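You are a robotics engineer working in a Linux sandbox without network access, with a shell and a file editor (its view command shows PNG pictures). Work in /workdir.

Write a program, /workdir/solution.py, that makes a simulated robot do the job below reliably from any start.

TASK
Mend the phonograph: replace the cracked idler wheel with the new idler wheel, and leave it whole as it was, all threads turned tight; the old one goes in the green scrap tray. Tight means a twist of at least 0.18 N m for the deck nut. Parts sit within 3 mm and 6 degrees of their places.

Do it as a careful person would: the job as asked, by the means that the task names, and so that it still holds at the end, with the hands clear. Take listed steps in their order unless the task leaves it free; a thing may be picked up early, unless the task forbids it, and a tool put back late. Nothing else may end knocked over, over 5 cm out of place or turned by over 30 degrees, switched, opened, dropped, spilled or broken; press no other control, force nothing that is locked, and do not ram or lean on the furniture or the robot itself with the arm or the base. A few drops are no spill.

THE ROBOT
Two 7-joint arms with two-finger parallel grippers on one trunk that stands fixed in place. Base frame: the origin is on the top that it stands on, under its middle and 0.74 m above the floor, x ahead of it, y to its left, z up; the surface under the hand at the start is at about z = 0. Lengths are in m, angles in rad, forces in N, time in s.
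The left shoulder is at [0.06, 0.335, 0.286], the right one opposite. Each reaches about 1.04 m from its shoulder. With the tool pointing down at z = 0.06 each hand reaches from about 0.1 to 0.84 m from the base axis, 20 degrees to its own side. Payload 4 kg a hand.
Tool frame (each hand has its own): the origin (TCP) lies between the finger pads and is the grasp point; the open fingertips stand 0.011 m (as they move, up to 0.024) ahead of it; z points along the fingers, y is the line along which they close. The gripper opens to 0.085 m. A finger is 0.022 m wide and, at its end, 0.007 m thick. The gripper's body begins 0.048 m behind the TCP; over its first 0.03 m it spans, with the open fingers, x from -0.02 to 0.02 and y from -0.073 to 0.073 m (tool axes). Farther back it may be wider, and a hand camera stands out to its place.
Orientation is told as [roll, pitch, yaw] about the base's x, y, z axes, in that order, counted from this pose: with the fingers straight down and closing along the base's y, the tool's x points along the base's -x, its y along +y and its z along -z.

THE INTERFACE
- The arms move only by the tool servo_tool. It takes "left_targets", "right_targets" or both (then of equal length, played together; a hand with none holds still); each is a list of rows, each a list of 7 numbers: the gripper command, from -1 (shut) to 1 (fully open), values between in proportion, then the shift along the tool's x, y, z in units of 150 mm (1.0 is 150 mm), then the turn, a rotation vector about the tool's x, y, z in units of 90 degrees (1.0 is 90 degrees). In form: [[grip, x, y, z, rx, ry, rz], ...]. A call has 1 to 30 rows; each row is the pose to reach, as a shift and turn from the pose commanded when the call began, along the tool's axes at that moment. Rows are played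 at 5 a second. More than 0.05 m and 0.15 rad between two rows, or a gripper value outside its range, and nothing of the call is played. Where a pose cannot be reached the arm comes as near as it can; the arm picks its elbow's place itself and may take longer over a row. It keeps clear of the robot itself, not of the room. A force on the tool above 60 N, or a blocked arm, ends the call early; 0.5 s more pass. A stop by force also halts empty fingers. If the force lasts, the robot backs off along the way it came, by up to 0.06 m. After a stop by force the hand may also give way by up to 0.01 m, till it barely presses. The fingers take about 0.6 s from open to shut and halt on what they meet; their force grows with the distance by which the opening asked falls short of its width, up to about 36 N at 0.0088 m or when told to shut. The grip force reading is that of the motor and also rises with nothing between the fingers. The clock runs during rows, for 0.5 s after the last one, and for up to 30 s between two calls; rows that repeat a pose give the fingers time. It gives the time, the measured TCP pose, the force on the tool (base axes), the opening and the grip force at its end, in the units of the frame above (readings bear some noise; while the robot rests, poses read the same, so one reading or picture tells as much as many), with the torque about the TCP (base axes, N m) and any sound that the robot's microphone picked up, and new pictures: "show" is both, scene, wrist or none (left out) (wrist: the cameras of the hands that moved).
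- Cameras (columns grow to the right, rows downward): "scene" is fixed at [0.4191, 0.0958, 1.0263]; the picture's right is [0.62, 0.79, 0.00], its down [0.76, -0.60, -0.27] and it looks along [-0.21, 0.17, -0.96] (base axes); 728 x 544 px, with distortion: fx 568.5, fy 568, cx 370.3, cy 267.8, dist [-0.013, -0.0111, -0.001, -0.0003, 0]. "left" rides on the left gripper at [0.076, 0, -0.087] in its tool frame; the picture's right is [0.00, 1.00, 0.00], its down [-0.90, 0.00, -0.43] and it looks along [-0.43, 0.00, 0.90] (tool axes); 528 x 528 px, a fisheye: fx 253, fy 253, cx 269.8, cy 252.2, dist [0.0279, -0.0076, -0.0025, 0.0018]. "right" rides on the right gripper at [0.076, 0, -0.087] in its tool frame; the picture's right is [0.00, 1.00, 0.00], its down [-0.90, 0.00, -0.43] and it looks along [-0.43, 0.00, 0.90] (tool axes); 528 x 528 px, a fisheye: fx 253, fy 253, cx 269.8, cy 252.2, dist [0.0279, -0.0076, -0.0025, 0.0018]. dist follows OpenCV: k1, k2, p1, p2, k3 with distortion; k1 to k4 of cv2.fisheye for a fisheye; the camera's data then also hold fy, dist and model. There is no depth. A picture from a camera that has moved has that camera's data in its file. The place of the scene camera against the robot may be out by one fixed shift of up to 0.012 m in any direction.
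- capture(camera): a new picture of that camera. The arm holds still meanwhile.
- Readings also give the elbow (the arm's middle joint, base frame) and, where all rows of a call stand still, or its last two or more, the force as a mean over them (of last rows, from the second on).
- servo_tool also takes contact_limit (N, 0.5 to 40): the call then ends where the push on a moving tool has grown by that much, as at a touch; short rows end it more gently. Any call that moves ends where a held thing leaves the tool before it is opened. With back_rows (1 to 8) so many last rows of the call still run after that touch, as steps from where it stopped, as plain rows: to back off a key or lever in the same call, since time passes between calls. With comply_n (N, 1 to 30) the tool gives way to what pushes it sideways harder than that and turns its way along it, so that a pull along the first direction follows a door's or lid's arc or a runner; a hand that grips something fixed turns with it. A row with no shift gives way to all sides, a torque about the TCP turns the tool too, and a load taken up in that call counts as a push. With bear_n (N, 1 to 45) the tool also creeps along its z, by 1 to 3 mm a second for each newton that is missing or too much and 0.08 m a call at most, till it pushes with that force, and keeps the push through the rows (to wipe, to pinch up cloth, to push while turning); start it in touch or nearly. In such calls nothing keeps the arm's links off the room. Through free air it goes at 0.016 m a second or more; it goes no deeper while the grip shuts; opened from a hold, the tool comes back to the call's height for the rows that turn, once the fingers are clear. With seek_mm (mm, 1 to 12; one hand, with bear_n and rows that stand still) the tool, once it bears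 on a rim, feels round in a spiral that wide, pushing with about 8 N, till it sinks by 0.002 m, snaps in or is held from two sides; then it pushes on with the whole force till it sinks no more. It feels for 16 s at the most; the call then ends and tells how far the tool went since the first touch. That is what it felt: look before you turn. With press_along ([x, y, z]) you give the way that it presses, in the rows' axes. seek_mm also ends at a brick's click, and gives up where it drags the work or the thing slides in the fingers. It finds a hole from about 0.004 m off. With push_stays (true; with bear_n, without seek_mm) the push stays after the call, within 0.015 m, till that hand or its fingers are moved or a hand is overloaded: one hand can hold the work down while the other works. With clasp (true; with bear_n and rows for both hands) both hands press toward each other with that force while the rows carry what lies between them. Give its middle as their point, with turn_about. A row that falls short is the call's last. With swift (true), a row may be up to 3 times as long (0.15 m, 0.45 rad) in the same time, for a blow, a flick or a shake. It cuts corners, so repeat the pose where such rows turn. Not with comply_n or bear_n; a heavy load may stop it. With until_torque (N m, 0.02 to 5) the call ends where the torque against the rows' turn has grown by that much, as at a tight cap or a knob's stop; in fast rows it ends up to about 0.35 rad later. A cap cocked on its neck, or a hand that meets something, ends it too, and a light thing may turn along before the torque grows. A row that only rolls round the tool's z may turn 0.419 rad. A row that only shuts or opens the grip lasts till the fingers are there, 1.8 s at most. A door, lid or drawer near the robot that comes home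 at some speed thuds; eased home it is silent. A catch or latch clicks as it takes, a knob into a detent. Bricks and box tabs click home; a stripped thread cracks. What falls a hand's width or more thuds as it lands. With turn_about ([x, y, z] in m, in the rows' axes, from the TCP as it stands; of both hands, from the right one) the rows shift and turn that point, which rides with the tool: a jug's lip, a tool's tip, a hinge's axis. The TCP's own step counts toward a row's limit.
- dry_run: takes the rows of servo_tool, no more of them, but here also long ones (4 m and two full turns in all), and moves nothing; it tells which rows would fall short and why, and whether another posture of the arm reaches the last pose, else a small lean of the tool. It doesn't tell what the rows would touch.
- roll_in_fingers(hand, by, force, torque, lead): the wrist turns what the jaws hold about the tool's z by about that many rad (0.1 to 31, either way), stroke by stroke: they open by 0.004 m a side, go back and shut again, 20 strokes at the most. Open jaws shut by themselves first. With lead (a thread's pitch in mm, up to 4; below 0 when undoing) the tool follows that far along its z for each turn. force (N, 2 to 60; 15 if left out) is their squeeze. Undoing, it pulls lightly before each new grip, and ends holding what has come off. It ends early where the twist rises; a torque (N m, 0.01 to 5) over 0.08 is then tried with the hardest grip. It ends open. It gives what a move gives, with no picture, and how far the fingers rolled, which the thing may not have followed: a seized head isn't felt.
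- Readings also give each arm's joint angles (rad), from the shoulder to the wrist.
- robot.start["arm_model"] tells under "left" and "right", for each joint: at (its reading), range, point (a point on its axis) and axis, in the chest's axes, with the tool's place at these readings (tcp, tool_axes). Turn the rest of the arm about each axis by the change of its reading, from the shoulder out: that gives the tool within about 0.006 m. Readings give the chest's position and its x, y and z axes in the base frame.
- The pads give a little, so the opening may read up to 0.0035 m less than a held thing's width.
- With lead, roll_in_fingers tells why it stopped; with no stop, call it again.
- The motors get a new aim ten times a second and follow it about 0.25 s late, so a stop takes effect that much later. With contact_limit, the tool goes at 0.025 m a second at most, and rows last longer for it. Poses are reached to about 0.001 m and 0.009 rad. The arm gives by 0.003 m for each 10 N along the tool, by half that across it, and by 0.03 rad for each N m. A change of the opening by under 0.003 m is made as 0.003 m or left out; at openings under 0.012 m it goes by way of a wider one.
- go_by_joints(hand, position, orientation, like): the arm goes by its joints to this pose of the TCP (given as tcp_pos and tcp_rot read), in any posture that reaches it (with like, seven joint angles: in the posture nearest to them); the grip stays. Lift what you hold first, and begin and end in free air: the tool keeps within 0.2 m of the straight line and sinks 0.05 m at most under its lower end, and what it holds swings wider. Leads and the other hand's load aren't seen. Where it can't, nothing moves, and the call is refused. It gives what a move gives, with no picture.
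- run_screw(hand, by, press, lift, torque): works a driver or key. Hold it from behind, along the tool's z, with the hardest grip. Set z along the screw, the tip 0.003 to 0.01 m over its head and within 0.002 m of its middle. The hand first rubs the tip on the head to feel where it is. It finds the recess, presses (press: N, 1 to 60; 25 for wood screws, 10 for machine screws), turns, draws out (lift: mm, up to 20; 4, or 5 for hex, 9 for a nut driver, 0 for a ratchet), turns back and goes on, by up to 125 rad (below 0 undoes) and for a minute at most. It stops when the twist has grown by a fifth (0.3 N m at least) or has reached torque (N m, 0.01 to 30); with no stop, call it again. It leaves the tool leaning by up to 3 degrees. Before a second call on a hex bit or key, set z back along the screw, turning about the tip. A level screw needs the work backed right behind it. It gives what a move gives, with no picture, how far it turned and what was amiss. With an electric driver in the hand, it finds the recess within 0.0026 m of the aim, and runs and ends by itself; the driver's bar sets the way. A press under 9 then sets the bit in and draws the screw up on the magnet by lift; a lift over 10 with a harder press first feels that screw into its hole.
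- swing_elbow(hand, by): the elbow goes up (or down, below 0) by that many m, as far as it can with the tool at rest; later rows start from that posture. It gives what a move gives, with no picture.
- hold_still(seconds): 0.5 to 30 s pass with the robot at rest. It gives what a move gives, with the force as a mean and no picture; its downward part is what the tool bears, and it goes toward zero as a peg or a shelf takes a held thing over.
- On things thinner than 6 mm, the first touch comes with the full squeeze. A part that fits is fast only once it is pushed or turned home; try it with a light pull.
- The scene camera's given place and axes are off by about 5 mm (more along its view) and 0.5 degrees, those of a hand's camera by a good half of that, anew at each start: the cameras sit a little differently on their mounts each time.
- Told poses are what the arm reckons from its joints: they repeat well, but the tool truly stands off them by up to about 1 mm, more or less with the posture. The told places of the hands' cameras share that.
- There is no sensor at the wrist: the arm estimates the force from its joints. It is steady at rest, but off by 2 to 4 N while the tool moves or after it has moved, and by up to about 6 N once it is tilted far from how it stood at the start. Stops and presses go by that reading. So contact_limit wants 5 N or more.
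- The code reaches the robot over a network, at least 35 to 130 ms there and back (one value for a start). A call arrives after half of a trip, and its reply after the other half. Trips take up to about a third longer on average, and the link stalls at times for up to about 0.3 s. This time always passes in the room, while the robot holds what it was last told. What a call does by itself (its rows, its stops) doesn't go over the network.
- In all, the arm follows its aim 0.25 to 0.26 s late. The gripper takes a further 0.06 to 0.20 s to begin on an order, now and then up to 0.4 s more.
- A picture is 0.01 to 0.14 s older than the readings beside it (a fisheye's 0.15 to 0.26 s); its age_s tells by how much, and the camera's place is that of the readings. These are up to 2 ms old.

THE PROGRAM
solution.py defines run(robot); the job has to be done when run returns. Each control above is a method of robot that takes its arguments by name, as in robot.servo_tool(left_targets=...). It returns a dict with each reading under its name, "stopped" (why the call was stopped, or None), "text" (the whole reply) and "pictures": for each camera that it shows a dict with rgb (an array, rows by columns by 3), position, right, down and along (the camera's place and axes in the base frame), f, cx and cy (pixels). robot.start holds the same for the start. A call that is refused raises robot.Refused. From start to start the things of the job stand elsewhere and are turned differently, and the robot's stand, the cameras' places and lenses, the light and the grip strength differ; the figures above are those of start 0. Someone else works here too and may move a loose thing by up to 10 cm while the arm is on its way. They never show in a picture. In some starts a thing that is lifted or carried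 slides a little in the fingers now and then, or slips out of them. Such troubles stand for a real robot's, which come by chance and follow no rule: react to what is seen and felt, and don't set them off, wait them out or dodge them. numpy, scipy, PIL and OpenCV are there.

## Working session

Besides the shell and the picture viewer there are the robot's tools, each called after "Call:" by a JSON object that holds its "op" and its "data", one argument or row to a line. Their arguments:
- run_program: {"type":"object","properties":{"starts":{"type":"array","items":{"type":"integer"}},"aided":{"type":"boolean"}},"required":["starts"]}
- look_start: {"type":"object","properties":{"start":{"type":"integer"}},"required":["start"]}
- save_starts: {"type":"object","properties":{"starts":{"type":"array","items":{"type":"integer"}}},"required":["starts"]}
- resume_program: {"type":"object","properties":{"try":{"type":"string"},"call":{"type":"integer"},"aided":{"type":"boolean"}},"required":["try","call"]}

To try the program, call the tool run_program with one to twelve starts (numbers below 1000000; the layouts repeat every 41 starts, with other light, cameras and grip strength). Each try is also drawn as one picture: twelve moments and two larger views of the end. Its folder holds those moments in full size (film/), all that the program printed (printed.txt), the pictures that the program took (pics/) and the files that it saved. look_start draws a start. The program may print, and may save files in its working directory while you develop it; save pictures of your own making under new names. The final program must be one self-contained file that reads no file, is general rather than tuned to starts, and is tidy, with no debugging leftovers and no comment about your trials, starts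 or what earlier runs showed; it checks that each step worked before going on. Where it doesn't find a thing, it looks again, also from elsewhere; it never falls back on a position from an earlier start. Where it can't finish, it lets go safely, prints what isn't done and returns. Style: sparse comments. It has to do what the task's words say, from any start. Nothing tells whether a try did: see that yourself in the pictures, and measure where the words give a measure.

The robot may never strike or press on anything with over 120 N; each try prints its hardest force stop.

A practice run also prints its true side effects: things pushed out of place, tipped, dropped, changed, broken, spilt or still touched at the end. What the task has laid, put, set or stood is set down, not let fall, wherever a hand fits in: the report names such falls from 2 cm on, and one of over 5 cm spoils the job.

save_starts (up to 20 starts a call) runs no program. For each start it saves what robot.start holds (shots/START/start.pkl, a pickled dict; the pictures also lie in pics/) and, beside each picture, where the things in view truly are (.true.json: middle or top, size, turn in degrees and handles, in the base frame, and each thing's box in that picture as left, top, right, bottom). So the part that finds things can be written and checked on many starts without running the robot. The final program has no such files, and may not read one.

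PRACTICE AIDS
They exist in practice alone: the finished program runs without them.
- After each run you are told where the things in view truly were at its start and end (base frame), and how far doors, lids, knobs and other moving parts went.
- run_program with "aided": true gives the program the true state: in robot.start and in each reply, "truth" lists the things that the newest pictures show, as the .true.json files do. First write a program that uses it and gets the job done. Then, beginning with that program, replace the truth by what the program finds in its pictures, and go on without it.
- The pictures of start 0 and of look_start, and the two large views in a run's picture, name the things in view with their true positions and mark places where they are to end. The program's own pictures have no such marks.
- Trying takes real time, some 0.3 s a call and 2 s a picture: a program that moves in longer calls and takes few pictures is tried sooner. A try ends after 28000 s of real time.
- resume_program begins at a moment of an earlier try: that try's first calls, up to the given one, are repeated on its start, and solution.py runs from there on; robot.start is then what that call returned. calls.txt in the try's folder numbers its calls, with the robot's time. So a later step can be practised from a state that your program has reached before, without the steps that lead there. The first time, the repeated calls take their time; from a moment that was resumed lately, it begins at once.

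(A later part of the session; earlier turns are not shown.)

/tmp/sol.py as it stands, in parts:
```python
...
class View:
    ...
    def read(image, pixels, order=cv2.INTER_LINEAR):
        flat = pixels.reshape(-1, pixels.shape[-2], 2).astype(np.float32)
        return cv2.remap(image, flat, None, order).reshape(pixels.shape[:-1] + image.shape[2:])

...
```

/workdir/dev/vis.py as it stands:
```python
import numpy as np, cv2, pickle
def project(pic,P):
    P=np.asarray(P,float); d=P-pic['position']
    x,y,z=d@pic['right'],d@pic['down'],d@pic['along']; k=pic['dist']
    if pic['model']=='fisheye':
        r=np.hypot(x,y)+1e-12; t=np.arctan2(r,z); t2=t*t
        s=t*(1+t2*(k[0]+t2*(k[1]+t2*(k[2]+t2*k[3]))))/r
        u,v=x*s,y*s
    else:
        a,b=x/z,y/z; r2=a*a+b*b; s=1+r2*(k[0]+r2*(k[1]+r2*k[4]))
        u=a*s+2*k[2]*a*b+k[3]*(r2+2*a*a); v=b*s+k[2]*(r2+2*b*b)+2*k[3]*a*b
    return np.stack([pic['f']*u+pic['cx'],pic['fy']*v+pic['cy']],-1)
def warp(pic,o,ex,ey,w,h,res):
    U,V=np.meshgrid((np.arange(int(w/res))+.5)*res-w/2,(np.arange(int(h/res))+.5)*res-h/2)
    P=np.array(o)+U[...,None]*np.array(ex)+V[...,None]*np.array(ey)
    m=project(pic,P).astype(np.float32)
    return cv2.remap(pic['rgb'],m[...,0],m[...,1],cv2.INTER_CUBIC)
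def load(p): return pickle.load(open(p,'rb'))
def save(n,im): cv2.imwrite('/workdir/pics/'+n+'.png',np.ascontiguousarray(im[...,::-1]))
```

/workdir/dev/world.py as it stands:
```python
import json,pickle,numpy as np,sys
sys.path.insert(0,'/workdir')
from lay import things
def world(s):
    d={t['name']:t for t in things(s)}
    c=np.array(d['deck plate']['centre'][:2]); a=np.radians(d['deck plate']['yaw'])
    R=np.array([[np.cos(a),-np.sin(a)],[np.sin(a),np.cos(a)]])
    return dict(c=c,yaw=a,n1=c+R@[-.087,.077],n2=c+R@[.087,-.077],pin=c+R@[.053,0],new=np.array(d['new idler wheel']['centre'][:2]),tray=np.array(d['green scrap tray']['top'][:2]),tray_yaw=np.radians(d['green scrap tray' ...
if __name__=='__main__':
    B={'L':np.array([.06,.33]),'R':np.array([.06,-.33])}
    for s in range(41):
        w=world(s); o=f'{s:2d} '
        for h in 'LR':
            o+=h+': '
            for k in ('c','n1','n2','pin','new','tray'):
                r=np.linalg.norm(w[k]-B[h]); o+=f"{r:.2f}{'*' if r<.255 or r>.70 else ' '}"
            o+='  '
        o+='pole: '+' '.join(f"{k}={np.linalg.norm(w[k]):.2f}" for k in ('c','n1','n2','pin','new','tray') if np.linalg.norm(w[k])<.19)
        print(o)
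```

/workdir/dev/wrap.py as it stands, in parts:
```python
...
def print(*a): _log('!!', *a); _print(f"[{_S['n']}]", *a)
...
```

```bash
cd /workdir; cat dev/wrap.py dev/mk.sh dev/fa.sh dev/ins.py dev/ed.py dev/pr.py; ls runs | tail -30; ls runs/018_start1 | head -20
```

```text
# ================= DEV ONLY =================
import pickle as _pk, sys as _sys, traceback as _tb, time as _tm
np.set_printoptions(precision=2, suppress=True, linewidth=200)
_LOG = open('log.txt', 'w'); _S = dict(t=0, n=0, truth=[], job=None, ev=[])
def _log(*a): _LOG.write(' '.join(str(x) for x in a) + '\n'); _LOG.flush()
def _ctx():
    f, names = _sys._getframe(2), []
    while f:
        if isinstance(f.f_locals.get('self'), (Job, Arm)) and f.f_code.co_name not in ('play', 'bring', 'inner'): names.append(f.f_code.co_name)
        f = f.f_back
    return '/'.join(names[::-1])
_NAMES = {'spindle cap': 'spindle cap', 'adaptor ring': 'singles adaptor ring', 'platter': 'turntable platter', 'rear nut': 'deck nut', 'front nut': 'deck nut', 'deck plate': 'deck plate', 'keeper cap': 'keeper', 'old wheel': 'cracked idler', 'new wheel': 'new idler'}
def _true(part, near):
    c = [t for t in _S['truth'] or [] if _NAMES[part.name] in t['name'] and 'centre' in t and 'goal' not in t['name']]
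    if not c: return None
    t = min(c, key=lambda t: np.linalg.norm(np.array(t['centre'][:2]) - near[:2]))
    return np.array([*t['centre'][:2], t['foot_top_z'][0], np.radians(t['yaw'])]), t['tilt']
def _cmp(part, pose):
    t = None if pose is None else _true(part, pose)
    return '' if t is None else f"est-true {((pose - t[0])[:3] * 1e3).round(1)} yaw {np.degrees(wrap(pose[3] - t[0][3])):.1f} tilt {t[1]}"
class _Proxy:
    def __init__(s, r): s._r = r; s.start = r.start; s.Refused = r.Refused
    def __getattr__(s, name):
        def inner(**kw):
            ctx = _ctx()
            try: r = getattr(s._r, name)(**kw)
            except s.Refused as e:
                _log('REFUSED', name, ctx, e); raise
            _S['n'] += 1; _S['t'] = r.get('time_s', _S['t'])
            if name == 'capture':
                _S['truth'] = r.get('truth'); job = _S['job']; arm = job.arms.get(kw['camera']); pic = r['pictures'][kw['camera']]
                st = dict(case=job.bench.case, tray=job.bench.tray, leaflet=job.bench.leaflet, parts={n: (p.seated, p.pose, p.undone) for n, p in job.bench.parts.items()}, held=job.held and job.held.name, foot=job.foot)
                _pk.dump({**pic, 'rgb': None, 'truth': r.get('truth'), 'pose': arm.pose, 'width': arm.width, 'mount': arm.mount, 'state': st, 'ctx': ctx, 'hand': arm.hand, 'n': _S['n']}, open(f"v{_S['n']:03d}.pkl", 'wb'))
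                _log(_S['n'], _S['t'], ctx); return r
            h = kw.get('hand') or ('left' if 'left_targets' in kw else 'right')
            ex = [l for l in r['text'].split('\n') if not l.startswith(('time_s', 'left', 'right', 'chest', 'stops so far', 'truth'))]
            _log(_S['n'], _S['t'], ctx, h[0], len(kw.get(h + '_targets', [])), r[h + '_tcp_pos'], r[h + '_tcp_rot'], 'F', r[h + '_ft_force'], 'Tz', r[h + '_wrist_torque'][2], 'w', r[h + '_grip_width'], 'gf', r[h + '_grasp_force'], 'q3,7', r[h + '_joint angles'][2], r[h + '_joint angles'][6], ' | '.join(ex)[:230])
            return r
        return inner
def _hook(owner, name, after):
    old = getattr(owner, name) if isinstance(owner, type) else owner[name]
    def inner(*a, **k):
        r = old(*a, **k); after(r, *a, **k); return r
    if isinstance(owner, type): setattr(owner, name, inner)
    else: owner[name] = inner
_G = globals()
_hook(Job, '__init__', lambda r, job, robot: _S.update(job=job))
_hook(_G, 'choose', lambda r, b, p, g, *a: _log('## PLAN', p.name, g, '->', r.goal, r.hand, 'lean', round(np.degrees(r.lean)), 'turn', round(np.degrees(r.turn)), r.target))
_hook(_G, 'fit_part', lambda r, p, v, pose, *a: _log('   fit', p.name, 'moved', ((r[0] - pose)[:3] * 1e3).round(1), round(np.degrees((r[0] - pose)[3]), 2), 'sup', round(float(r[1]), 2), _cmp(p, r[0])))
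_hook(_G, 'refine', lambda r, v, e, pose, *a, **k: len(e) > 200 and _log('   refine', len(v), 'moved', ((r[0] - pose)[:3] * 1e3).round(1), round(np.degrees((r[0] - pose)[3]), 2), 'sup', round(r[2], 2), ('mount', (r[1] * 1e3).round(1)) if len(v) > 1 else ''))
_hook(_G, 'sweep', lambda r, v, p, c, reach, step, *a: _log('   sweep', p[0][0], len(v), reach, step, r[0], round(float(r[1]), 2)))
def _grip_log(r, job, part, view, plan):
    ex = np.array([*job.foot_now(), 0]); _log('   held', _cmp(part, ex), 'toolx', job.arm.pose[1][:2, 0])
_hook(Job, 'sight_grip', _grip_log)
def _seat_log(r, job, part, seat, plan):
    t = _true(job.bench.parts['deck plate' if part.seat[2] > 0.056 else 'new wheel'], seat)
    _log('   on pin', part.name, 'foot-seat', ((job.foot_now() - seat[:3]) * 1e3).round(1), 'case-true', '' if t is None or part.seat[2] < 0.056 else ((job.bench.case - t[0])[:2] * 1e3).round(1))
_hook(Job, 'thread_on', _seat_log)
_hook(Bench, 'chart', lambda r, b, v: _pk.dump((b.map_centre, b.room, b.doubt, b.bins, b.leaflet), open('map.pkl', 'wb')))
_hook(Job, 'bring', lambda r, job, n, g: _log('## DONE', n, g, _S['t']))
_print = print
def print(*a): _log('!!', *a); _print(f"[{_S['n']}]", *a)
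_run = run
def run(robot):
    try: _run(_Proxy(robot))
    except Exception: _log(_tb.format_exc()); _print(_tb.format_exc()[-900:])
    _print('end', _S['t'], 's', _S['n'], 'calls, cpu', round(_tm.process_time()))
#!/bin/bash
# mk.sh dev|final [extra]
cd /workdir; cat src/[a-z]_*.py > /tmp/sol.py
if [ "$1" = dev ]; then cat dev/wrap.py >> /tmp/sol.py; fi
if [ -n "$2" ]; then cat $2 >> /tmp/sol.py; fi
python -m py_compile /tmp/sol.py && cp /tmp/sol.py solution.py && wc -l solution.py
#!/bin/bash
# fa.sh run firstcall lastcall [width] : all lines between call numbers
awk -v a=$2 -v b=$3 '/^[0-9]+ /{n=$1} n>=a&&n<=b' runs/$1/log.txt | sed -E 's/ gf [0-9.]+ q3,7 [-0-9.]+ [-0-9.]+//; s/stopped in row ([0-9]+) \((left|right) hand\): the force on the tool changed.*/STOP\1/; s/; the commanded pose.*//; s/, /,/g' | cut -c1-${4:-170}
import sys,glob,re
for f in sorted(glob.glob(f'runs/{sys.argv[1]}_*/log.txt')):
    out=[];n=0;cur=None
    for l in open(f):
        if 'fit/look' in l: n=0;cur={};stage=1
        elif cur is not None:
            if l.startswith('   fit') and 'fit' not in cur: m=re.search(r'fit (.*) moved (\[.*?\]).*sup ([\d.]+)',l); cur['fit']=m.group(2)[:-4]+m.group(3); cur['name']=m.group(1).split()[0][:4]
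            if l.startswith('   held'): m=re.search(r'est-true (\[.*?\]).*tilt (\d+)',l); cur['held']=m and m.group(1)+('T'+m.group(2) if int(m.group(2))>1 else '')
            if 'thread_on/shift' in l and 'stopped' in l: n+=1
            if l.startswith('   on pin') or l.startswith('!!'):
                m=re.search(r'foot-seat (\[.*?\]) case-true (.*)',l)
                if n!=1 or len(sys.argv)>2 or not m or 'T' in (cur.get('held') or ''): out.append(f"   {cur['name']} x{n} fit{cur['fit']} held{cur.get('held')} "+(f"end{m.group(1)} case{m.group(2)}" if m else l[17:60].strip()))
                cur=None
    print(f.split('/')[1]); print('\n'.join(re.sub(r' +',' ',o) for o in out))
def rep(f,a,b,n=1):
    p='/workdir/src/'+f+'.py' if '/' not in f else f; s=open(p).read()
    assert s.count(a)==n,(f,s.count(a),a)
    open(p,'w').write(s.replace(a,b))
import sys,re
run,a,b=sys.argv[1],int(sys.argv[2]),int(sys.argv[3]); last=None; o=[]; p0=None
for l in open(f'runs/{run}/log.txt'):
    m=re.match(r'(\d+) [\d.]+ (\S+) [lr] (\d+) \[(.*?)\] \[(.*?)\] F \[(.*?)\]',l)
    if not m or not a<=int(m.group(1))<=b: continue
    p=[float(x)*1e3 for x in m.group(4).split(',')]; r=[float(x)*1e3 for x in m.group(5).split(',')]
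    if 'thread_on/shift' in m.group(2) and 'stopped' in l:
        p0=p0 or last
        o.append(f"{m.group(1)}:({last[0]-p0[0]:.1f},{last[1]-p0[1]:.1f})>({p[0]-p0[0]:.1f},{p[1]-p0[1]:.1f}) z{p[2]:.1f} r({r[0]:.0f},{r[1]:.0f})")
    last=p
print(run,p0,' | '.join(o))
015_start21
015_start26
015_start29
015_start34
015_start38
015_start4
015_start6
015_start9
016_start0
016_start17
016_start23
016_start26
016_start3
016_start6
017_start0
017_start17
017_start23
017_start3
018_start1
018_start10
018_start16
018_start21
018_start23
018_start26
018_start29
018_start3
018_start34
018_start38
018_start4
018_start9
calls.txt
film
film.png
log.txt
map.pkl
pics
printed.txt
solution.py
v005.pkl
v006.pkl
v009.pkl
v011.pkl
v013.pkl
v015.pkl
v017.pkl
v023.pkl
v025.pkl
v027.pkl
v029.pkl
v031.pkl
```

```bash
cd /workdir; cat dev/lib.py; cat dev/x_torque.py; dev/fa.sh 018_start21 34 56
```

```text
import sys,glob,pickle,time
sys.path.insert(0,'/workdir/dev')
exec(''.join(open(f).read() for f in sorted(glob.glob('/workdir/src/[a-z]_*.py'))))
from vis import load,save
from world import world
np.set_printoptions(precision=2,suppress=True,linewidth=170)
def mkview(pic,read=None,mount=None):
    read=read or pic['read']; v=View(pic,mount)
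    if v.fisheye:
        h=min(HANDS,key=lambda h:np.linalg.norm(np.array(read[h+'_tcp_pos'])-pic['position']))
        v.hand=h; v.pos=np.array(read[h+'_tcp_pos']); v.rot=Rotation.from_euler('xyz',read[h+'_tcp_rot']).as_matrix()@FLIP
        v.hide_hand(v.pos,v.rot,read[h+'_grip_width'])
    return v
def lv(p,mount=None): return mkview(load(p),mount=mount)
def startviews(s):
    st=load(f'/workdir/shots/{s}/start.pkl'); return [mkview(st['pictures'][c],st) for c in('left','right','scene')]
S12=[0,1,4,6,9,10,16,21,26,29,34,38]
def rv(run,n,mount='own'):
    """view n of a run + its record"""
    import os
    from PIL import Image
    d=pickle.load(open(f'/workdir/runs/{run}/v{n:03d}.pkl','rb'))
    vs=sorted(glob.glob(f'/workdir/runs/{run}/v*.pkl')); f=[p for p in sorted(glob.glob(f'/workdir/runs/{run}/pics/*.png')) if '/000_' not in p]
    d['rgb']=np.array(Image.open(f[vs.index(f'/workdir/runs/{run}/v{n:03d}.pkl')]).convert('RGB'))
    d['position']=d['pose'][0]+d['pose'][1]@[0.076,0,-0.087]
    v=View(d,d['mount'] if isinstance(mount,str) else mount); v.hide_hand(*d['pose'],d['width']); v.d=d
    return v
def crop(v,p,r=40,k=8,edges=None,pose=None,mask=False):
    c=np.round(v.project(np.array(p[:3],float))).astype(int); im=np.pad(v.rgb*(1-0.5*mask*(v.free==0))[...,None],((r,r),(r,r),(0,0)))
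    c=np.clip(c,0,[v.rgb.shape[1]-1,v.rgb.shape[0]-1])
    im=cv2.resize(im[c[1]:c[1]+2*r,c[0]:c[0]+2*r].astype(np.uint8),None,fx=k,fy=k,interpolation=cv2.INTER_CUBIC)
    if edges is not None:
        for ps,col in zip(pose if isinstance(pose,list) else [pose],[(255,0,0),(0,255,0),(0,0,255)]):
            pts,_,_=facing(v,edges,ps)
            for q in v.project(carry(ps,pts)) if len(pts) else []: cv2.circle(im,tuple(np.round((q-c+r+0.5)*k).astype(int).tolist()),2,col,-1)
    return im
def tile(ims,cols):
    ims=ims+[0*ims[0]]*(-len(ims)%cols)
    return np.vstack([np.hstack(ims[i:i+cols]) for i in range(0,len(ims),cols)])
TN={'spindle cap': 'spindle cap', 'adaptor ring': 'singles adaptor ring', 'platter': 'turntable platter', 'rear nut': 'deck nut', 'front nut': 'deck nut', 'deck plate': 'deck plate', 'keeper cap': 'keeper', 'old wheel': 'cracked idler', 'new wheel': 'new idler'}
def tpose(d,name,near=None):
    c=[t for t in d['truth'] or [] if TN.get(name,name) in t['name'] and 'centre' in t and 'goal' not in t['name']]
    if not c: return None
    t=c[0] if near is None else min(c,key=lambda t:np.linalg.norm(np.array(t['centre'][:2])-near[:2]))
    return np.array([*t['centre'][:2],t['foot_top_z'][0],np.radians(t['yaw'])])

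def _run(robot):
    job = Job(robot); job.prepare(); bench = job.bench; nut = bench.parts['front nut']
    plan = choose(bench, nut, 'table', job.arm.hand); job.use(plan.hand); arm = job.arm
    lo, hi, _ = stroke_range(bench, arm.hand, nut, plan.lean); yaw = (lo + hi) / 2
    pos, rot = grasp_pose(nut, bench.pose_of(nut), yaw, plan.lean)
    job.go((pos + LOOK_HEIGHT * UP, rot), nut.opening); job.sight_part(nut); job.seize(nut, yaw, plan.lean)
    def rec(tag):
        r = robot.hold_still(seconds=0.5); c = robot.capture(camera=arm.hand); t = _true(nut, bench.pose_of(nut))
        cs = [x for x in c['truth'] if 'case' in x['name']]
        _log('TQ', tag, 'hand', round(np.degrees(wrap(stance(arm.pose[1])[0] - yaw)), 1), 'nut', t and round(np.degrees(t[0][3]), 1), 'case', cs and cs[0].get('yaw'), 'Tz', r[arm.hand + '_wrist_torque'][2], 'w', arm.width, 'gf', r[arm.hand + '_grasp_force'], arm.sounds, list(c.keys()) if tag == 'open' else '')
    rec('open'); arm.grip(0.0); rec('shut')
    for d, n in ((-0.06, 12), (0.06, 24), (-0.06, 10)):
        for i in range(n):
            arm.twirl(job.foot, plan.lean, d); rec('cw' if d > 0 else 'ccw')
    arm.grip(nut.opening); rec('end')
34 76.8 take/sight_part/look
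   refine 1 moved [-0.  -0.1  0. ] -0.03 sup 0.9 
35 78.2 take/seize/settle l 4 [0.2758,-0.3022,0.1407] [0.007,0.002,1.796] F [0.7,-0.1,1.2] Tz 0.16 w 0.0428 
36 79.2 take/seize/settle l 2 [0.2775,-0.3025,0.1389] [0.007,0.003,1.796] F [0.9,-0.3,0.3] Tz 0.06 w 0.0428 
37 80.1 take/seize/settle l 2 [0.2768,-0.3016,0.1391] [0.007,0.003,1.796] F [0.1,-1.3,0.8] Tz 0.25 w 0.0428 
38 81.1 take/seize/settle l 2 [0.2776,-0.3025,0.1391] [0.007,0.003,1.796] F [-0.2,-1.4,0.4] Tz 0.09 w 0.0428 
39 82.0 take/seize/settle l 2 [0.2767,-0.3016,0.1389] [0.007,0.003,1.796] F [-0.2,-0.8,0.5] Tz 0.02 w 0.0428 
40 83.6 take/seize/shift l 5 [0.2772,-0.3017,0.1215] [0.005,0.002,1.796] F [3.2,-0.9,0.0] Tz 0.28 w 0.0428 
41 85.2 take/grip l 1 [0.2772,-0.3018,0.122] [0.005,0.002,1.796] F [4.3,1.6,0.5] Tz 0.28 w 0.0288 
42 88.6 take/lift/shift l 14 [0.2774,-0.3018,0.1221] [0.005,-0.002,1.796] F [5.8,-7.1,-15.3] Tz 0.34 w 0.0288 
43 90.0 take/lift l 4 [0.2774,-0.3018,0.1221] [0.004,0.0,1.798] F [4.1,1.6,0.0] Tz 0.34 w 0.0288 
!! Trying again: the spindle cap does not come off.
44 91.1 recover/grip l 1 [0.2771,-0.3021,0.1216] [0.002,0.0,1.798] F [0.9,0.0,1.4] Tz 0.19 w 0.041 
45 92.3 recover/shift l 3 [0.2768,-0.3022,0.1469] [0.002,0.002,1.798] F [0.2,0.9,0.1] Tz 0.07 w 0.0418 
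## PLAN spindle cap table -> table left lean 0 turn 15 [ 0.13 -0.08  0.   -5.06]
46 93.9 take/go l 3 [0.2762,-0.3019,0.1742] [0.005,0.0,1.798] F [-0.1,0.2,-0.2] Tz -0.04 w 0.0418 
47 93.9 take/sight_part/look
   refine 1 moved [0.1 0.1 0. ] 0.01 sup 0.9 
48 95.3 take/seize/settle l 4 [0.2763,-0.3021,0.1409] [0.005,0.0,1.796] F [1.2,-1.3,1.2] Tz 0.16 w 0.041 
49 96.3 take/seize/settle l 2 [0.278,-0.3023,0.1387] [0.005,0.0,1.798] F [1.3,-0.7,0.8] Tz -0.03 w 0.041 
50 97.2 take/seize/settle l 2 [0.2762,-0.3022,0.1388] [0.005,0.0,1.796] F [1.3,-1.7,0.0] Tz 0.11 w 0.041 
51 98.2 take/seize/settle l 2 [0.2771,-0.3015,0.1391] [0.005,0.0,1.796] F [0.5,-1.5,0.8] Tz 0.06 w 0.041 
52 99.1 take/seize/settle l 2 [0.2779,-0.3027,0.1389] [0.005,0.0,1.798] F [0.0,-2.3,0.6] Tz 0.24 w 0.041 
53 100.7 take/seize/shift l 5 [0.2776,-0.3022,0.1216] [0.005,-0.001,1.796] F [-1.1,-0.6,0.7] Tz 0.14 w 0.041 
54 101.8 take/grip l 1 [0.2776,-0.3022,0.1216] [0.005,0.0,1.796] F [-1.2,-0.6,0.7] Tz 0.12 w 0.0288 
55 105.2 take/lift/shift l 14 [0.2776,-0.3022,0.1217] [0.005,-0.005,1.797] F [1.2,-7.8,-14.8] Tz 0.15 w 0.0288 
56 106.5 take/lift l 4 [0.2776,-0.3022,0.1217] [0.003,-0.002,1.798] F [-1.5,-0.4,0.7] Tz 0.16 w 0.0288 
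!! Trying again: the spindle cap does not come off.
```

```bash
cd /workdir; for r in runs/018_*; do echo $r; grep -B1 -E "take/lift/shift . 14" $r/log.txt | grep -v "^--" | sed -E 's/ gf [0-9.]+ q3,7 [-0-9.]+ [-0-9.]+//; s/, /,/g' | cut -c1-150 | head -6; done
```

```text
runs/018_start1
37 81.5 take/grip r 1 [0.379,-0.2365,0.1227] [-0.002,0.002,-2.866] F [-0.1,2.5,-0.5] Tz 0.06 w 0.0287 
38 84.8 take/lift/shift r 14 [0.379,-0.2374,0.134] [0.0,0.002,-2.868] F [-0.1,0.1,-0.5] Tz 0.07 w 0.0287 heard: pop
159 376.2 take/grip r 1 [0.3323,-0.2112,0.0703] [0.0,-0.007,-2.875] F [0.4,-1.3,0.4] Tz -0.03 w 0.0158 
160 379.6 take/lift/shift r 14 [0.3326,-0.2113,0.0825] [0.0,-0.005,-2.875] F [0.4,-0.1,0.6] Tz -0.03 w 0.0158 heard: pop
runs/018_start10
42 100.7 take/grip r 1 [0.2558,0.0423,0.1222] [-0.002,0.002,-2.313] F [0.7,-0.7,1.5] Tz -0.14 w 0.0287 
43 104.0 take/lift/shift r 14 [0.2556,0.0428,0.1345] [-0.002,0.002,-2.313] F [-0.2,0.7,0.0] Tz -0.19 w 0.0287 heard: pop
174 412.4 take/grip r 1 [0.3032,0.0176,0.0702] [0.0,0.0,-2.824] F [0.2,-1.3,1.7] Tz -0.11 w 0.016 
175 415.8 take/lift/shift r 14 [0.3031,0.0182,0.0818] [0.002,0.002,-2.824] F [-0.6,-1.3,-0.7] Tz -0.24 w 0.016 heard: pop
runs/018_start16
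39 85.1 take/grip r 1 [0.3418,-0.2484,0.1223] [-0.003,-0.002,-2.969] F [-0.4,-1.0,0.0] Tz 0.04 w 0.0288 
40 88.5 take/lift/shift r 14 [0.3424,-0.2482,0.1336] [-0.003,0.0,-2.969] F [-0.1,-0.9,-0.6] Tz -0.06 w 0.0288 heard: pop
170 398.1 take/grip r 1 [0.3638,-0.2972,0.0697] [0.005,0.002,2.786] F [-0.9,-3.8,-0.5] Tz 0.19 w 0.0161 
171 401.4 take/lift/shift r 14 [0.3637,-0.2965,0.0814] [0.003,0.004,2.786] F [0.5,-1.6,-1.4] Tz -0.05 w 0.0161 heard: pop
runs/018_start21
41 85.2 take/grip l 1 [0.2772,-0.3018,0.122] [0.005,0.002,1.796] F [4.3,1.6,0.5] Tz 0.28 w 0.0288 
42 88.6 take/lift/shift l 14 [0.2774,-0.3018,0.1221] [0.005,-0.002,1.796] F [5.8,-7.1,-15.3] Tz 0.34 w 0.0288 
54 101.8 take/grip l 1 [0.2776,-0.3022,0.1216] [0.005,0.0,1.796] F [-1.2,-0.6,0.7] Tz 0.12 w 0.0288 
55 105.2 take/lift/shift l 14 [0.2776,-0.3022,0.1217] [0.005,-0.005,1.797] F [1.2,-7.8,-14.8] Tz 0.15 w 0.0288 
67 118.1 take/grip l 1 [0.2776,-0.302,0.122] [0.009,0.002,1.797] F [0.6,-1.1,1.6] Tz 0.14 w 0.0288 
68 121.4 take/lift/shift l 14 [0.2775,-0.302,0.122] [0.009,-0.002,1.798] F [3.1,-8.5,-14.3] Tz 0.17 w 0.0288 
runs/018_start23
42 101.4 take/grip r 1 [0.4611,-0.0705,0.1219] [-0.003,0.003,-2.745] F [-0.2,-2.2,-0.3] Tz 0.2 w 0.0288 
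43 104.8 take/lift/shift r 14 [0.4606,-0.07,0.134] [-0.003,0.003,-2.745] F [0.0,-1.3,-0.9] Tz 0.09 w 0.0288 heard: pop
173 416.2 take/grip r 1 [0.4088,-0.0783,0.0702] [-0.005,0.002,-2.745] F [-0.4,-2.7,1.2] Tz 0.12 w 0.016 
174 419.6 take/lift/shift r 14 [0.4085,-0.0785,0.0826] [-0.005,0.002,-2.745] F [0.2,-1.5,-0.3] Tz 0.0 w 0.016 heard: pop
runs/018_start26
41 100.7 take/grip l 1 [0.1892,-0.0317,0.1224] [0.003,0.002,1.756] F [1.2,1.2,1.2] Tz -0.05 w 0.0287 
42 104.0 take/lift/shift l 14 [0.1887,-0.0317,0.1337] [0.003,0.002,1.756] F [0.5,1.3,0.8] Tz -0.09 w 0.0287 heard: pop
192 425.9 take/grip l 1 [0.2413,-0.0355,0.0702] [0.0,0.0,2.276] F [1.7,0.9,2.3] Tz -0.02 w 0.0158 
193 429.2 take/lift/shift l 14 [0.2406,-0.0354,0.082] [0.0,0.0,2.276] F [0.1,0.3,1.3] Tz -0.22 w 0.0158 heard: pop
runs/018_start29
40 83.7 take/grip l 1 [0.3009,0.3261,0.1222] [0.005,0.0,-2.991] F [1.1,-0.4,0.1] Tz 0.07 w 0.0289 
41 87.0 take/lift/shift l 14 [0.3012,0.3262,0.1342] [0.003,0.0,-2.991] F [2.8,1.0,-0.8] Tz -0.23 w 0.0289 heard: pop
189 435.8 take/grip r 1 [0.2947,0.2724,0.0701] [0.003,0.001,-1.941] F [0.2,0.9,0.3] Tz 0.05 w 0.0159 
190 439.2 take/lift/shift r 14 [0.294,0.2704,0.0703] [0.002,-0.007,-1.941] F [1.3,1.3,-17.1] Tz 0.08 w 0.0159 
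202 453.7 take/grip r 1 [0.2941,0.2703,0.07] [-0.002,0.0,-1.939] F [0.6,-0.4,-0.9] Tz 0.1 w 0.0159 
203 457.1 take/lift/shift r 14 [0.2931,0.2681,0.0701] [-0.002,-0.007,-1.939] F [0.9,4.0,-19.5] Tz 0.12 w 0.0159 
runs/018_start3
42 101.1 take/grip l 1 [0.4173,0.1602,0.1216] [0.003,-0.002,2.522] F [-0.3,0.9,0.4] Tz -0.16 w 0.0287 
43 104.4 take/lift/shift l 14 [0.4166,0.1606,0.1336] [0.005,0.0,2.522] F [0.1,-0.3,-1.1] Tz -0.31 w 0.0287 heard: pop
174 439.7 take/grip l 1 [0.3645,0.1511,0.0696] [-0.003,-0.002,2.529] F [-0.6,1.2,0.1] Tz 0.05 w 0.0158 
175 443.1 take/lift/shift l 14 [0.3648,0.1511,0.0819] [-0.003,-0.002,2.529] F [-0.6,-0.1,-0.4] Tz -0.22 w 0.0158 heard: pop
runs/018_start34
39 86.2 take/grip r 1 [0.2813,0.32,0.1217] [0.0,0.0,-2.126] F [1.9,-0.6,0.4] Tz 0.04 w 0.0288 
40 89.6 take/lift/shift r 14 [0.2813,0.32,0.1218] [0.0,-0.005,-2.128] F [4.3,2.8,-12.8] Tz -0.01 w 0.0288 
49 100.7 take/grip r 1 [0.2817,0.3205,0.1217] [0.002,-0.002,-2.128] F [2.1,0.9,1.3] Tz 0.09 w 0.0288 
50 104.1 take/lift/shift r 14 [0.2817,0.3205,0.1218] [0.002,-0.007,-2.129] F [4.3,8.5,-12.7] Tz 0.05 w 0.0288 
62 118.0 take/grip r 1 [0.281,0.3201,0.1219] [0.005,-0.003,-2.127] F [1.9,0.0,0.3] Tz 0.12 w 0.0288 
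63 121.5 take/lift/shift r 14 [0.2812,0.32,0.1224] [0.002,-0.009,-2.13] F [4.6,4.9,-13.0] Tz 0.08 w 0.0288 
runs/018_start38
40 88.3 take/grip l 1 [0.1882,-0.1096,0.1222] [-0.004,-0.005,2.017] F [-0.7,0.2,-0.2] Tz 0.15 w 0.0288 
41 91.6 take/lift/shift l 14 [0.1878,-0.1101,0.1338] [-0.004,-0.005,2.017] F [-1.6,1.8,-0.6] Tz 0.07 w 0.0288 heard: pop
252 475.1 take/grip l 1 [0.238,-0.0982,0.0699] [0.0,0.0,2.526] F [-2.5,1.3,-0.4] Tz 0.06 w 0.016 
253 478.5 take/lift/shift l 14 [0.2387,-0.0985,0.0821] [0.0,0.002,2.527] F [-1.3,0.0,-1.2] Tz -0.04 w 0.016 heard: pop
runs/018_start4
43 101.9 take/grip r 1 [0.502,-0.0639,0.1223] [-0.005,-0.004,-2.527] F [0.5,-0.7,-0.6] Tz 0.08 w 0.0289 
44 105.3 take/lift/shift r 14 [0.502,-0.0642,0.1341] [-0.005,0.0,-2.527] F [1.3,-2.1,0.3] Tz 0.04 w 0.0289 heard: pop
185 459.7 take/grip r 1 [0.4498,-0.0551,0.0705] [0.004,-0.005,-2.539] F [-0.2,-1.4,1.3] Tz 0.21 w 0.016 
186 463.1 take/lift/shift r 14 [0.4493,-0.0552,0.0817] [0.003,-0.007,-2.539] F [0.2,-0.2,0.4] Tz -0.1 w 0.016 heard: pop
runs/018_start9
40 93.3 take/grip r 1 [0.3273,0.015,0.1224] [-0.002,-0.002,-2.375] F [-0.7,0.4,1.4] Tz 0.02 w 0.0288 
41 96.6 take/lift/shift r 14 [0.3271,0.0151,0.1337] [-0.002,0.0,-2.375] F [-0.5,0.0,-0.6] Tz 0.02 w 0.0288 heard: pop
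167 397.1 take/grip r 1 [0.2742,0.0153,0.0697] [-0.002,-0.002,-2.388] F [-0.2,-0.2,2.5] Tz -0.05 w 0.016 
168 400.5 take/lift/shift r 14 [0.2743,0.0157,0.0817] [-0.002,-0.002,-2.388] F [0.0,0.1,0.3] Tz 0.04 w 0.016 heard: pop
```

```bash
cd /workdir; cat runs/018_start1/printed.txt; python dev/ins.py 018; tail -20 runs/018_start1/calls.txt | cut -c1-300
```

```text
[488] Trying again: the adaptor ring does not go onto its pin.
end 983.2 s 528 calls, cpu 21
018_start1
 new x0 fit[0.3 0.3 0.95 held[-0. -0.9 -0.1] end[-0.2 -0.2 0. ] case
 adap x18 fit[ 0.2 -0. 0.98 held[-0.5 -0.6 -0. ] the adaptor ring does not go onto its pin.
018_start10
 rear x6 fit[-0.2 -0. 0.94 held[-0.1 0.3 -0.1] end[-1.1 -0.8 6.1] case[0.3 0.8]
 plat x6 fit[-0.2 0.2 0.55 held[-0.1 0.1 1.9] end[-0.9 -0.8 1.3] case[0.1 0.7]
018_start16
 rear x5 fit[-0.1 -0.2 1.0 held[-0.2 0.3 -0. ] end[-1.6 1. 5.8] case[-0.1 0.4]
018_start21

018_start23
 rear x5 fit[-0.2 -0. 0.97 held[ 0.2 -0.4 -0.3] end[-0.7 -0.8 6. ] case[-0.3 -0.3]
018_start26
 keep x0 fit[ 0.2 -0.3 0.48 held[-0.3 1. 0.1] end[ 0. -0.7 0.8] case
018_start29

018_start3
 adap x6 fit[-0. 0.1 1.0 held[0.1 0.3 0.8] end[-0.3 -0.8 0.5] case[0.3 0.1]
 spin x0 fit[ 0.1 -0.1 0.64 held[ 0.3 0.7 -0.2] end[0.6 0.6 1.6] case[0. 0.5]
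018_start34

018_start38
 keep x0 fit[0. 0.4 0.36 held[ 0.4 -0. -0.3] end[-0. -0.5 1. ] case
 adap x18 fit[ 0.3 -0.3 1.0 held[ 0.2 -0.1 -0. ] the adaptor ring does not go onto its pin.
018_start4
 rear x5 fit[-0.4 0.3 0.97 held[0. 0.6 0.2] end[-0.8 -0.4 5.9] case[-0.2 0.2]
018_start9
 new x4 fit[0.1 1.6 0.99 held[-0.7 -0.5 0. ] end[-0.2 -1.6 1.1] case
 keep x6 fit[-0.4 0.6 0.44 held[-1.3 0.5 0.1] end[-0.2 -1.6 1. ] case
 fron x5 fit[-0.6 0.2 0.71 held[-0.8 0.2 0.4] end[-0.9 -0.5 6.1] case[-0.2 -0. ]
 plat x6 fit[0.3 0. 1.0 held[ 0. 0.3 -0.2] end[-0.8 -1.2 -0.2] case[-0.8 0.3]
509 956.3 s servo_tool
510 956.3 s capture
511 957.7 s servo_tool
512 958.7 s servo_tool
513 959.7 s servo_tool
514 960.6 s servo_tool
515 961.6 s servo_tool
516 963.1 s servo_tool
517 964.6 s servo_tool
518 965.6 s servo_tool
519 968.7 s servo_tool
520 968.8 s capture
521 970.4 s servo_tool
522 972.9 s servo_tool
523 974.2 s servo_tool
524 975.6 s servo_tool
525 976.7 s servo_tool
526 977.9 s servo_tool
527 978.8 s servo_tool
528 983.2 s servo_tool
```

```bash
cd /workdir; cat > /tmp/a.py <<'E'
import glob,pickle,re,numpy as np
for r in sorted(glob.glob('runs/01[5678]_*')):
    L=open(r+'/log.txt').read().split('\n')
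    first=None
    for f in sorted(glob.glob(r+'/v*.pkl')):
        d=pickle.load(open(f,'rb'))
        if not d['truth']: continue
        T={t['name']:t for t in d['truth']}
        g=lambda k:[t for n,t in T.items() if k in n and 'goal' not in n and 'yaw' in t]
        if first is None and g('adaptor') and g('platter') and g('spindle cap'): first=(g('adaptor')[0]['yaw'],g('platter')[0]['yaw'],np.degrees(d['state']['case'][3]) if d['state']['case'] is not None else None)
        if d['ctx']=='fit/look' and d['state']['held']=='adaptor ring':
            i=[k for k,l in enumerate(L) if l.startswith(f"{d['n']} ")][0]; n=0
            for l in L[i:]:
                if 'thread_on/shift' in l and 'stopped' in l: n+=1
                if l.startswith('   on pin') or l.startswith('!!'): break
            a,p=g('adaptor'),g('platter')
            if a and p: print(r,d['n'],'probes',n,l[:12],'ring',a[0]['yaw'],'tilt',a[0]['tilt'],'platter',p[0]['yaw'],p[0]['tilt'],'rel',round((a[0]['yaw']-p[0]['yaw']+22.5)%45-22.5,1), round(a[0]['yaw']-p[0]['yaw'],1),'first',first, 'pl-case',((np.array(p[0]['centre'][:2])-d['state']['case'][:2])*1e3).round(1))
E
python /tmp/a.py; python - <<'E'
import pickle
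d=pickle.load(open('/workdir/runs/018_start1/v031.pkl','rb'))
for t in d['truth']: print(t)
E
```

```text
{'name': 'phonograph case', 'centre': [0.36, -0.219, 0.053], 'size': [0.27, 0.21, 0.105], 'yaw': 151.0, 'tilt': 0, 'foot_top_z': [0.0, 0.105]}
{'name': 'new idler wheel', 'centre': [0.171, -0.37, 0.009], 'size': [0.048, 0.048, 0.018], 'yaw': -131.0, 'tilt': 0, 'foot_top_z': [0.0, 0.018]}
{'name': 'deck plate', 'centre': [0.379, -0.236, 0.064], 'size': [0.21, 0.19, 0.018], 'yaw': 151.0, 'tilt': 0, 'foot_top_z': [0.055, 0.073]}
{'name': 'turntable platter', 'centre': [0.379, -0.236, 0.079], 'size': [0.17, 0.17, 0.034], 'yaw': 151.0, 'tilt': 0, 'foot_top_z': [0.062, 0.096]}
{'name': 'singles adaptor ring', 'centre': [0.379, -0.236, 0.086], 'size': [0.038, 0.038, 0.016], 'yaw': 151.0, 'tilt': 0, 'foot_top_z': [0.078, 0.094]}
{'name': 'deck nut', 'centre': [0.417, -0.346, 0.067], 'size': [0.026, 0.026, 0.015], 'yaw': 151.0, 'tilt': 0, 'foot_top_z': [0.059, 0.074]}
{'name': 'deck nut', 'centre': [0.342, -0.126, 0.067], 'size': [0.026, 0.026, 0.015], 'yaw': 151.0, 'tilt': 0, 'foot_top_z': [0.059, 0.074]}
{'name': 'spindle cap', 'centre': [0.379, -0.236, 0.104], 'size': [0.029, 0.029, 0.015], 'yaw': 151.0, 'tilt': 0, 'foot_top_z': [0.096, 0.111]}
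{'name': 'green scrap tray', 'top': [0.078, -0.105, 0.004], 'size': [0.088, 0.088], 'yaw': -46.0}
{'name': 'scrap tray', 'centre': [0.078, -0.105, 0.011], 'size': [0.1, 0.1, 0.022], 'yaw': 134.0, 'tilt': 0, 'foot_top_z': [0.0, 0.022]}Traceback (most recent call last):
  File "/tmp/a.py", line 3, in <module>
    L=open(r+'/log.txt').read().split('\n')
      ~~~~^^^^^^^^^^^^^^
FileNotFoundError: [Errno 2] No such file or directory: 'runs/015_start0/log.txt'
```

```bash
cd /workdir; sed -i "s#glob.glob('runs/01\[5678\]_\*')):#[x[:-8] for x in glob.glob('runs/01[5678]_*/log.txt')]):#" /tmp/a.py; python /tmp/a.py
```

```text
runs/016_start0 417 probes 9  ring 66.0 tilt 0 platter 74.0 0 rel -8.0 -8.0 first (66.0, 66.0, None) pl-case [-1.1  1. ]
runs/018_start1 392 probes 18 !! Trying ag ring 150.0 tilt 0 platter 150.0 0 rel 0.0 0.0 first (151.0, 151.0, None) pl-case [1.1 0.8]
runs/018_start1 501 probes 1    on pin ad ring 150.0 tilt 0 platter 150.0 0 rel 0.0 0.0 first (151.0, 151.0, None) pl-case [0.6 0.9]
runs/018_start10 464 probes 1    on pin ad ring -27.0 tilt 0 platter -19.0 0 rel -8.0 -8.0 first (-27.0, -27.0, None) pl-case [-1.1 -1.7]
runs/018_start23 442 probes 1    on pin ad ring -172.0 tilt 0 platter 180.0 0 rel 8.0 -352.0 first (-172.0, -172.0, None) pl-case [-0.5 -1.1]
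runs/018_start26 436 probes 1    on pin ad ring -6.0 tilt 0 platter -13.0 0 rel 7.0 7.0 first (-4.0, -4.0, None) pl-case [ 0.2 -0.3]
runs/018_start3 402 probes 6    on pin ad ring -170.0 tilt 0 platter -170.0 0 rel 0.0 0.0 first (-170.0, -170.0, None) pl-case [-0.2 -0.5]
runs/018_start38 542 probes 18 !! Trying ag ring 10.0 tilt 0 platter 8.0 0 rel 2.0 2.0 first (10.0, 10.0, None) pl-case [-0.5 -0.8]
runs/018_start38 643 probes 1    on pin ad ring 10.0 tilt 0 platter 8.0 0 rel 2.0 2.0 first (10.0, 10.0, None) pl-case [-0.4 -0.4]
runs/018_start4 431 probes 1    on pin ad ring 170.0 tilt 0 platter 162.0 0 rel 8.0 8.0 first (170.0, 170.0, None) pl-case [-0.5 -0.2]
runs/018_start9 479 probes 1    on pin ad ring 179.0 tilt 0 platter 178.0 0 rel 1.0 1.0 first (179.0, 179.0, None) pl-case [-1.2 -1.3]
```

```bash
cd /workdir; dev/fa.sh 018_start1 384 412 150; echo ...; dev/fa.sh 018_start1 484 510 150; python dev/pr.py 018_start1 392 490
```

```text
384 812.2 fit/let_go/shift r 4 [0.378,-0.2375,0.1467] [-0.006,0.002,-2.869] F [1.0,0.8,-1.0] Tz -0.07 w 0.0376 
## DONE platter seat 812.2
## PLAN adaptor ring seat -> seat right lean 0 turn 45 [ 0.38 -0.24  0.08  2.62]
385 816.2 take/go r 15 [0.4838,-0.5524,0.0764] [-0.003,0.005,2.658] F [1.7,-0.3,-0.3] Tz 0.15 w 0.0515 
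386 816.2 take/sight_part/look
   fit adaptor ring moved [ 0.2 -0.2  0. ] 0.0 sup 1.0 est-true [-0.2 -0.3  0. ] yaw 0.4 tilt 0
387 817.6 take/seize/settle r 4 [0.4835,-0.5525,0.0431] [-0.003,0.003,2.658] F [1.2,0.2,0.5] Tz 0.11 w 0.0515 
388 819.2 take/seize/shift r 5 [0.4834,-0.5527,0.0264] [-0.003,0.005,2.658] F [1.8,-0.2,0.5] Tz 0.05 w 0.0515 
389 820.4 take/grip r 1 [0.4833,-0.5527,0.0264] [-0.003,0.005,2.658] F [1.8,-0.3,0.7] Tz 0.05 w 0.037 
390 821.3 take/lift/shift r 2 [0.4839,-0.5526,0.0329] [-0.003,0.005,2.658] F [0.8,0.9,-0.2] Tz 0.03 w 0.037 
391 824.9 fit/go r 15 [0.3775,-0.2377,0.1544] [-0.004,0.003,-2.879] F [1.0,-0.3,-0.4] Tz 0.08 w 0.037 
392 824.9 fit/look
   fit adaptor ring moved [ 0.2 -0.   0. ] 0.0 sup 0.98 est-true [-0.3 -0.6 -0. ] yaw 0.0 tilt 0
   held est-true [-0.5 -0.6 -0. ] yaw -150.0 tilt 0 toolx [0.97 0.26]
   refine 1 moved [ 0.5 -0.1  0. ] 0.01 sup 0.9 
393 826.4 fit/thread_on/settle r 4 [0.3784,-0.2384,0.1261] [-0.004,0.003,-2.881] F [1.3,-0.3,-0.7] Tz 0.12 w 0.037 
394 827.3 fit/thread_on/settle r 2 [0.3786,-0.2372,0.1261] [-0.004,0.003,-2.879] F [1.3,0.1,-1.1] Tz 0.11 w 0.037 
395 828.3 fit/thread_on/settle r 2 [0.3784,-0.2381,0.1263] [-0.004,0.003,-2.881] F [0.8,-0.2,0.0] Tz 0.11 w 0.037 
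396 829.9 fit/thread_on/shift r 13 [0.3783,-0.238,0.1225] [-0.004,0.003,-2.881] F [0.4,0.3,1.1] Tz 0.09 w 0.037 STOP5
397 830.6 fit/thread_on/shift r 1 [0.3783,-0.2379,0.1256] [-0.004,0.003,-2.881] F [-0.1,1.0,0.7] Tz 0.05 w 0.037 
398 831.6 fit/thread_on/settle r 2 [0.3792,-0.2382,0.1254] [0.005,0.0,-2.882] F [0.7,1.5,-0.7] Tz 0.03 w 0.037 
399 832.6 fit/thread_on/settle r 2 [0.3792,-0.2381,0.1255] [0.005,0.001,-2.882] F [0.7,1.5,-0.6] Tz 0.03 w 0.037 
400 833.5 fit/thread_on/settle r 2 [0.3805,-0.2371,0.1256] [0.005,0.0,-2.882] F [1.1,1.2,0.3] Tz 0.05 w 0.037 
401 834.5 fit/thread_on/settle r 2 [0.3801,-0.2382,0.1253] [0.005,0.001,-2.882] F [1.3,0.8,0.4] Tz 0.04 w 0.037 
402 835.4 fit/thread_on/settle r 2 [0.38,-0.2382,0.1252] [0.005,0.0,-2.882] F [1.4,0.8,0.4] Tz 0.04 w 0.037 
403 836.9 fit/thread_on/shift r 13 [0.3793,-0.2379,0.1225] [0.005,0.001,-2.882] F [0.3,-0.3,1.4] Tz 0.05 w 0.037 STOP5
404 837.7 fit/thread_on/shift r 1 [0.3788,-0.238,0.126] [0.005,0.001,-2.882] F [0.4,0.1,0.4] Tz 0.1 w 0.037 
405 838.7 fit/thread_on/settle r 2 [0.3792,-0.237,0.1257] [0.005,0.0,-2.873] F [1.1,0.0,1.0] Tz 0.11 w 0.037 
406 840.2 fit/thread_on/shift r 13 [0.3794,-0.2371,0.1224] [0.005,0.002,-2.873] F [0.6,-0.5,0.6] Tz 0.15 w 0.037 STOP5
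407 841.0 fit/thread_on/shift r 1 [0.379,-0.2369,0.1254] [0.005,0.002,-2.873] F [0.9,-0.4,-0.8] Tz 0.12 w 0.037 
408 842.0 fit/thread_on/settle r 2 [0.3774,-0.2369,0.125] [-0.007,-0.003,-2.882] F [1.9,-0.1,0.2] Tz 0.1 w 0.037 
409 842.9 fit/thread_on/settle r 2 [0.3774,-0.2369,0.125] [-0.007,-0.003,-2.882] F [1.9,-0.2,0.2] Tz 0.11 w 0.037 
410 843.9 fit/thread_on/settle r 2 [0.3782,-0.237,0.1261] [-0.007,-0.003,-2.882] F [1.0,-0.1,-0.4] Tz 0.1 w 0.037 
411 844.8 fit/thread_on/settle r 2 [0.3772,-0.2368,0.1249] [-0.007,-0.003,-2.882] F [2.2,-0.3,0.1] Tz 0.1 w 0.037 
412 845.8 fit/thread_on/settle r 2 [0.3783,-0.2359,0.1261] [-0.007,-0.003,-2.882] F [0.9,0.2,0.8] Tz 0.1 w 0.037 
...
484 919.7 fit/thread_on/settle r 2 [0.3799,-0.2393,0.125] [0.0,0.0,-2.883] F [1.2,0.3,-0.1] Tz 0.09 w 0.037 
485 920.7 fit/thread_on/settle r 2 [0.3806,-0.2395,0.1259] [0.0,0.0,-2.883] F [1.4,-0.2,-0.1] Tz 0.08 w 0.037 
486 921.6 fit/thread_on/settle r 2 [0.3806,-0.2393,0.1246] [0.0,0.0,-2.883] F [0.4,-0.2,-0.5] Tz 0.09 w 0.037 
487 923.1 fit/thread_on/shift r 13 [0.3802,-0.239,0.1224] [0.0,0.0,-2.883] F [0.1,0.1,0.1] Tz 0.14 w 0.037 STOP5
488 924.0 fit/thread_on/shift r 2 [0.3797,-0.2391,0.1278] [0.0,0.0,-2.883] F [1.1,1.0,-0.4] Tz 0.12 w 0.037 
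!! Trying again: the adaptor ring does not go onto its pin.
489 927.1 recover/set_down/go r 12 [0.5583,-0.3269,0.0399] [-0.002,0.0,-3.129] F [1.7,-0.4,0.4] Tz 0.11 w 0.037 
490 929.5 recover/set_down/shift r 10 [0.5591,-0.3274,0.0261] [-0.002,0.0,-3.129] F [1.4,0.6,0.7] Tz 0.13 w 0.037 STOP9
491 930.5 recover/set_down/let_go/grip r 1 [0.5591,-0.3274,0.026] [-0.002,0.0,-3.129] F [1.5,0.7,0.6] Tz 0.11 w 0.0515 
492 931.5 recover/set_down/let_go/shift r 2 [0.5584,-0.3274,0.0503] [-0.002,0.0,-3.129] F [0.1,0.3,0.3] Tz 0.08 w 0.0515 
## PLAN adaptor ring seat -> seat right lean 0 turn 45 [ 0.38 -0.24  0.08  2.62]
493 934.2 take/go r 8 [0.5586,-0.3272,0.0757] [-0.002,-0.003,-3.138] F [1.9,0.7,0.3] Tz -0.01 w 0.0515 
494 934.2 take/sight_part/look
   fit adaptor ring moved [-0.3 -0.2  0. ] 0.0 sup 1.0 est-true [-1.2 -0.6  0. ] yaw -0.8 tilt 0
495 935.6 take/seize/settle r 4 [0.5578,-0.3271,0.043] [-0.002,-0.003,-3.138] F [0.8,0.3,1.4] Tz 0.01 w 0.0515 
496 936.6 take/seize/settle r 2 [0.5588,-0.3273,0.0428] [-0.002,-0.003,-3.138] F [0.1,0.0,0.8] Tz -0.02 w 0.0515 
497 938.2 take/seize/shift r 5 [0.5591,-0.3283,0.0257] [-0.002,-0.003,-3.138] F [0.1,-0.4,0.1] Tz -0.03 w 0.0515 
498 939.3 take/grip r 1 [0.559,-0.3284,0.0257] [-0.002,-0.003,3.136] F [1.3,0.0,0.2] Tz -0.04 w 0.037 
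499 940.3 take/lift/shift r 2 [0.5585,-0.3284,0.0317] [-0.002,-0.003,3.136] F [0.8,0.8,0.3] Tz -0.05 w 0.037 
500 943.0 fit/go r 11 [0.3783,-0.2371,0.1536] [0.005,-0.002,-2.885] F [2.4,-0.2,-0.6] Tz -0.02 w 0.037 
501 943.0 fit/look
   fit adaptor ring moved [ 0.3 -0.   0. ] 0.0 sup 0.98 est-true [-0.6 -0.3 -0.1] yaw -0.3 tilt 0
   held est-true [-0.9 -0.3 -0.1] yaw -150.0 tilt 0 toolx [0.97 0.25]
   refine 1 moved [-0.1 -0.2  0. ] 0.01 sup 0.9 
502 944.5 fit/thread_on/settle r 4 [0.3781,-0.2366,0.1256] [0.005,-0.002,-2.883] F [1.2,0.0,-0.5] Tz 0.03 w 0.037 
503 945.5 fit/thread_on/settle r 2 [0.3791,-0.2376,0.1255] [0.005,-0.002,-2.883] F [0.9,1.2,1.2] Tz 0.04 w 0.037 
504 946.4 fit/thread_on/settle r 2 [0.3782,-0.2382,0.1265] [0.005,-0.002,-2.883] F [1.3,0.3,0.7] Tz 0.02 w 0.037 
505 947.4 fit/thread_on/settle r 2 [0.3785,-0.2383,0.1254] [0.005,-0.002,-2.883] F [1.8,0.1,0.9] Tz 0.05 w 0.037 
506 950.7 fit/thread_on/shift r 13 [0.3787,-0.2384,0.1038] [0.005,-0.002,-2.883] F [1.1,0.8,2.1] Tz -0.02 w 0.037 STOP13
   on pin adaptor ring foot-seat [ 0.2 -0.5  0.1] case-true [-0.7 -0.1]
507 951.8 fit/let_go/grip r 1 [0.3787,-0.2384,0.1037] [0.005,-0.002,-2.883] F [1.5,0.8,1.7] Tz -0.03 w 0.0515 
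508 952.8 fit/let_go/shift r 2 [0.3787,-0.2379,0.1277] [0.005,-0.002,-2.883] F [1.0,0.6,0.1] Tz -0.06 w 0.0515 
## DONE adaptor ring seat 952.8
## PLAN spindle cap seat -> seat right lean 0 turn 45 [ 0.38 -0.24  0.1   2.62]
509 956.3 take/go r 12 [0.3792,-0.4771,0.0745] [-0.003,0.0,2.709] F [0.5,0.4,0.6] Tz 0.12 w 0.0429 
510 956.3 take/sight_part/look
   fit spindle cap moved [0.3 0.1 0. ] 0.0 sup 1.0 est-true [-0.9  0.7  0. ] yaw 0.3 tilt 0
018_start1 [378.40000000000003, -238.1, 126.3] 396:(0.0,0.0)>(-0.1,0.1) z122.5 r(-4,3) | 403:(1.6,-0.1)>(0.9,0.2) z122.5 r(5,1) | 406:(0.8,1.1)>(1.0,1.0) z122.4 r(5,2) | 413:(-0.1,2.2)>(0.2,2.0) z122.6 r(-3,2) | 420:(-1.6,0.4)>(-1.2,-0.3) z122.6 r(-3,1) | 427:(-0.4,-0.4)>(-0.3,-0.2) z122.7 r(2,-9) | 430:(0.3,-0.8)>(0.4,-1.3) z122.6 r(0,0) | 433:(2.2,0.4)>(2.6,0.7) z122.4 r(0,2) | 437:(2.4,1.6)>(2.7,1.6) z122.5 r(0,2) | 443:(0.9,2.6)>(0.9,2.7) z122.4 r(0,2) | 446:(-0.5,2.6)>(0.1,2.5) z122.5 r(0,2) | 453:(-2.2,1.7)>(-2.0,1.6) z122.3 r(0,0) | 460:(-2.8,0.5)>(-2.7,1.1) z122.3 r(0,-2) | 467:(-1.7,-0.7)>(-1.4,-0.2) z122.3 r(0,-2) | 474:(-0.7,-1.3)>(-0.8,-1.4) z122.2 r(0,0) | 478:(-0.3,-2.1)>(0.2,-2.2) z122.3 r(0,0) | 482:(0.9,-2.3)>(1.9,-1.6) z122.5 r(0,0) | 487:(2.2,-1.2)>(1.8,-0.9) z122.4 r(0,0)
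```

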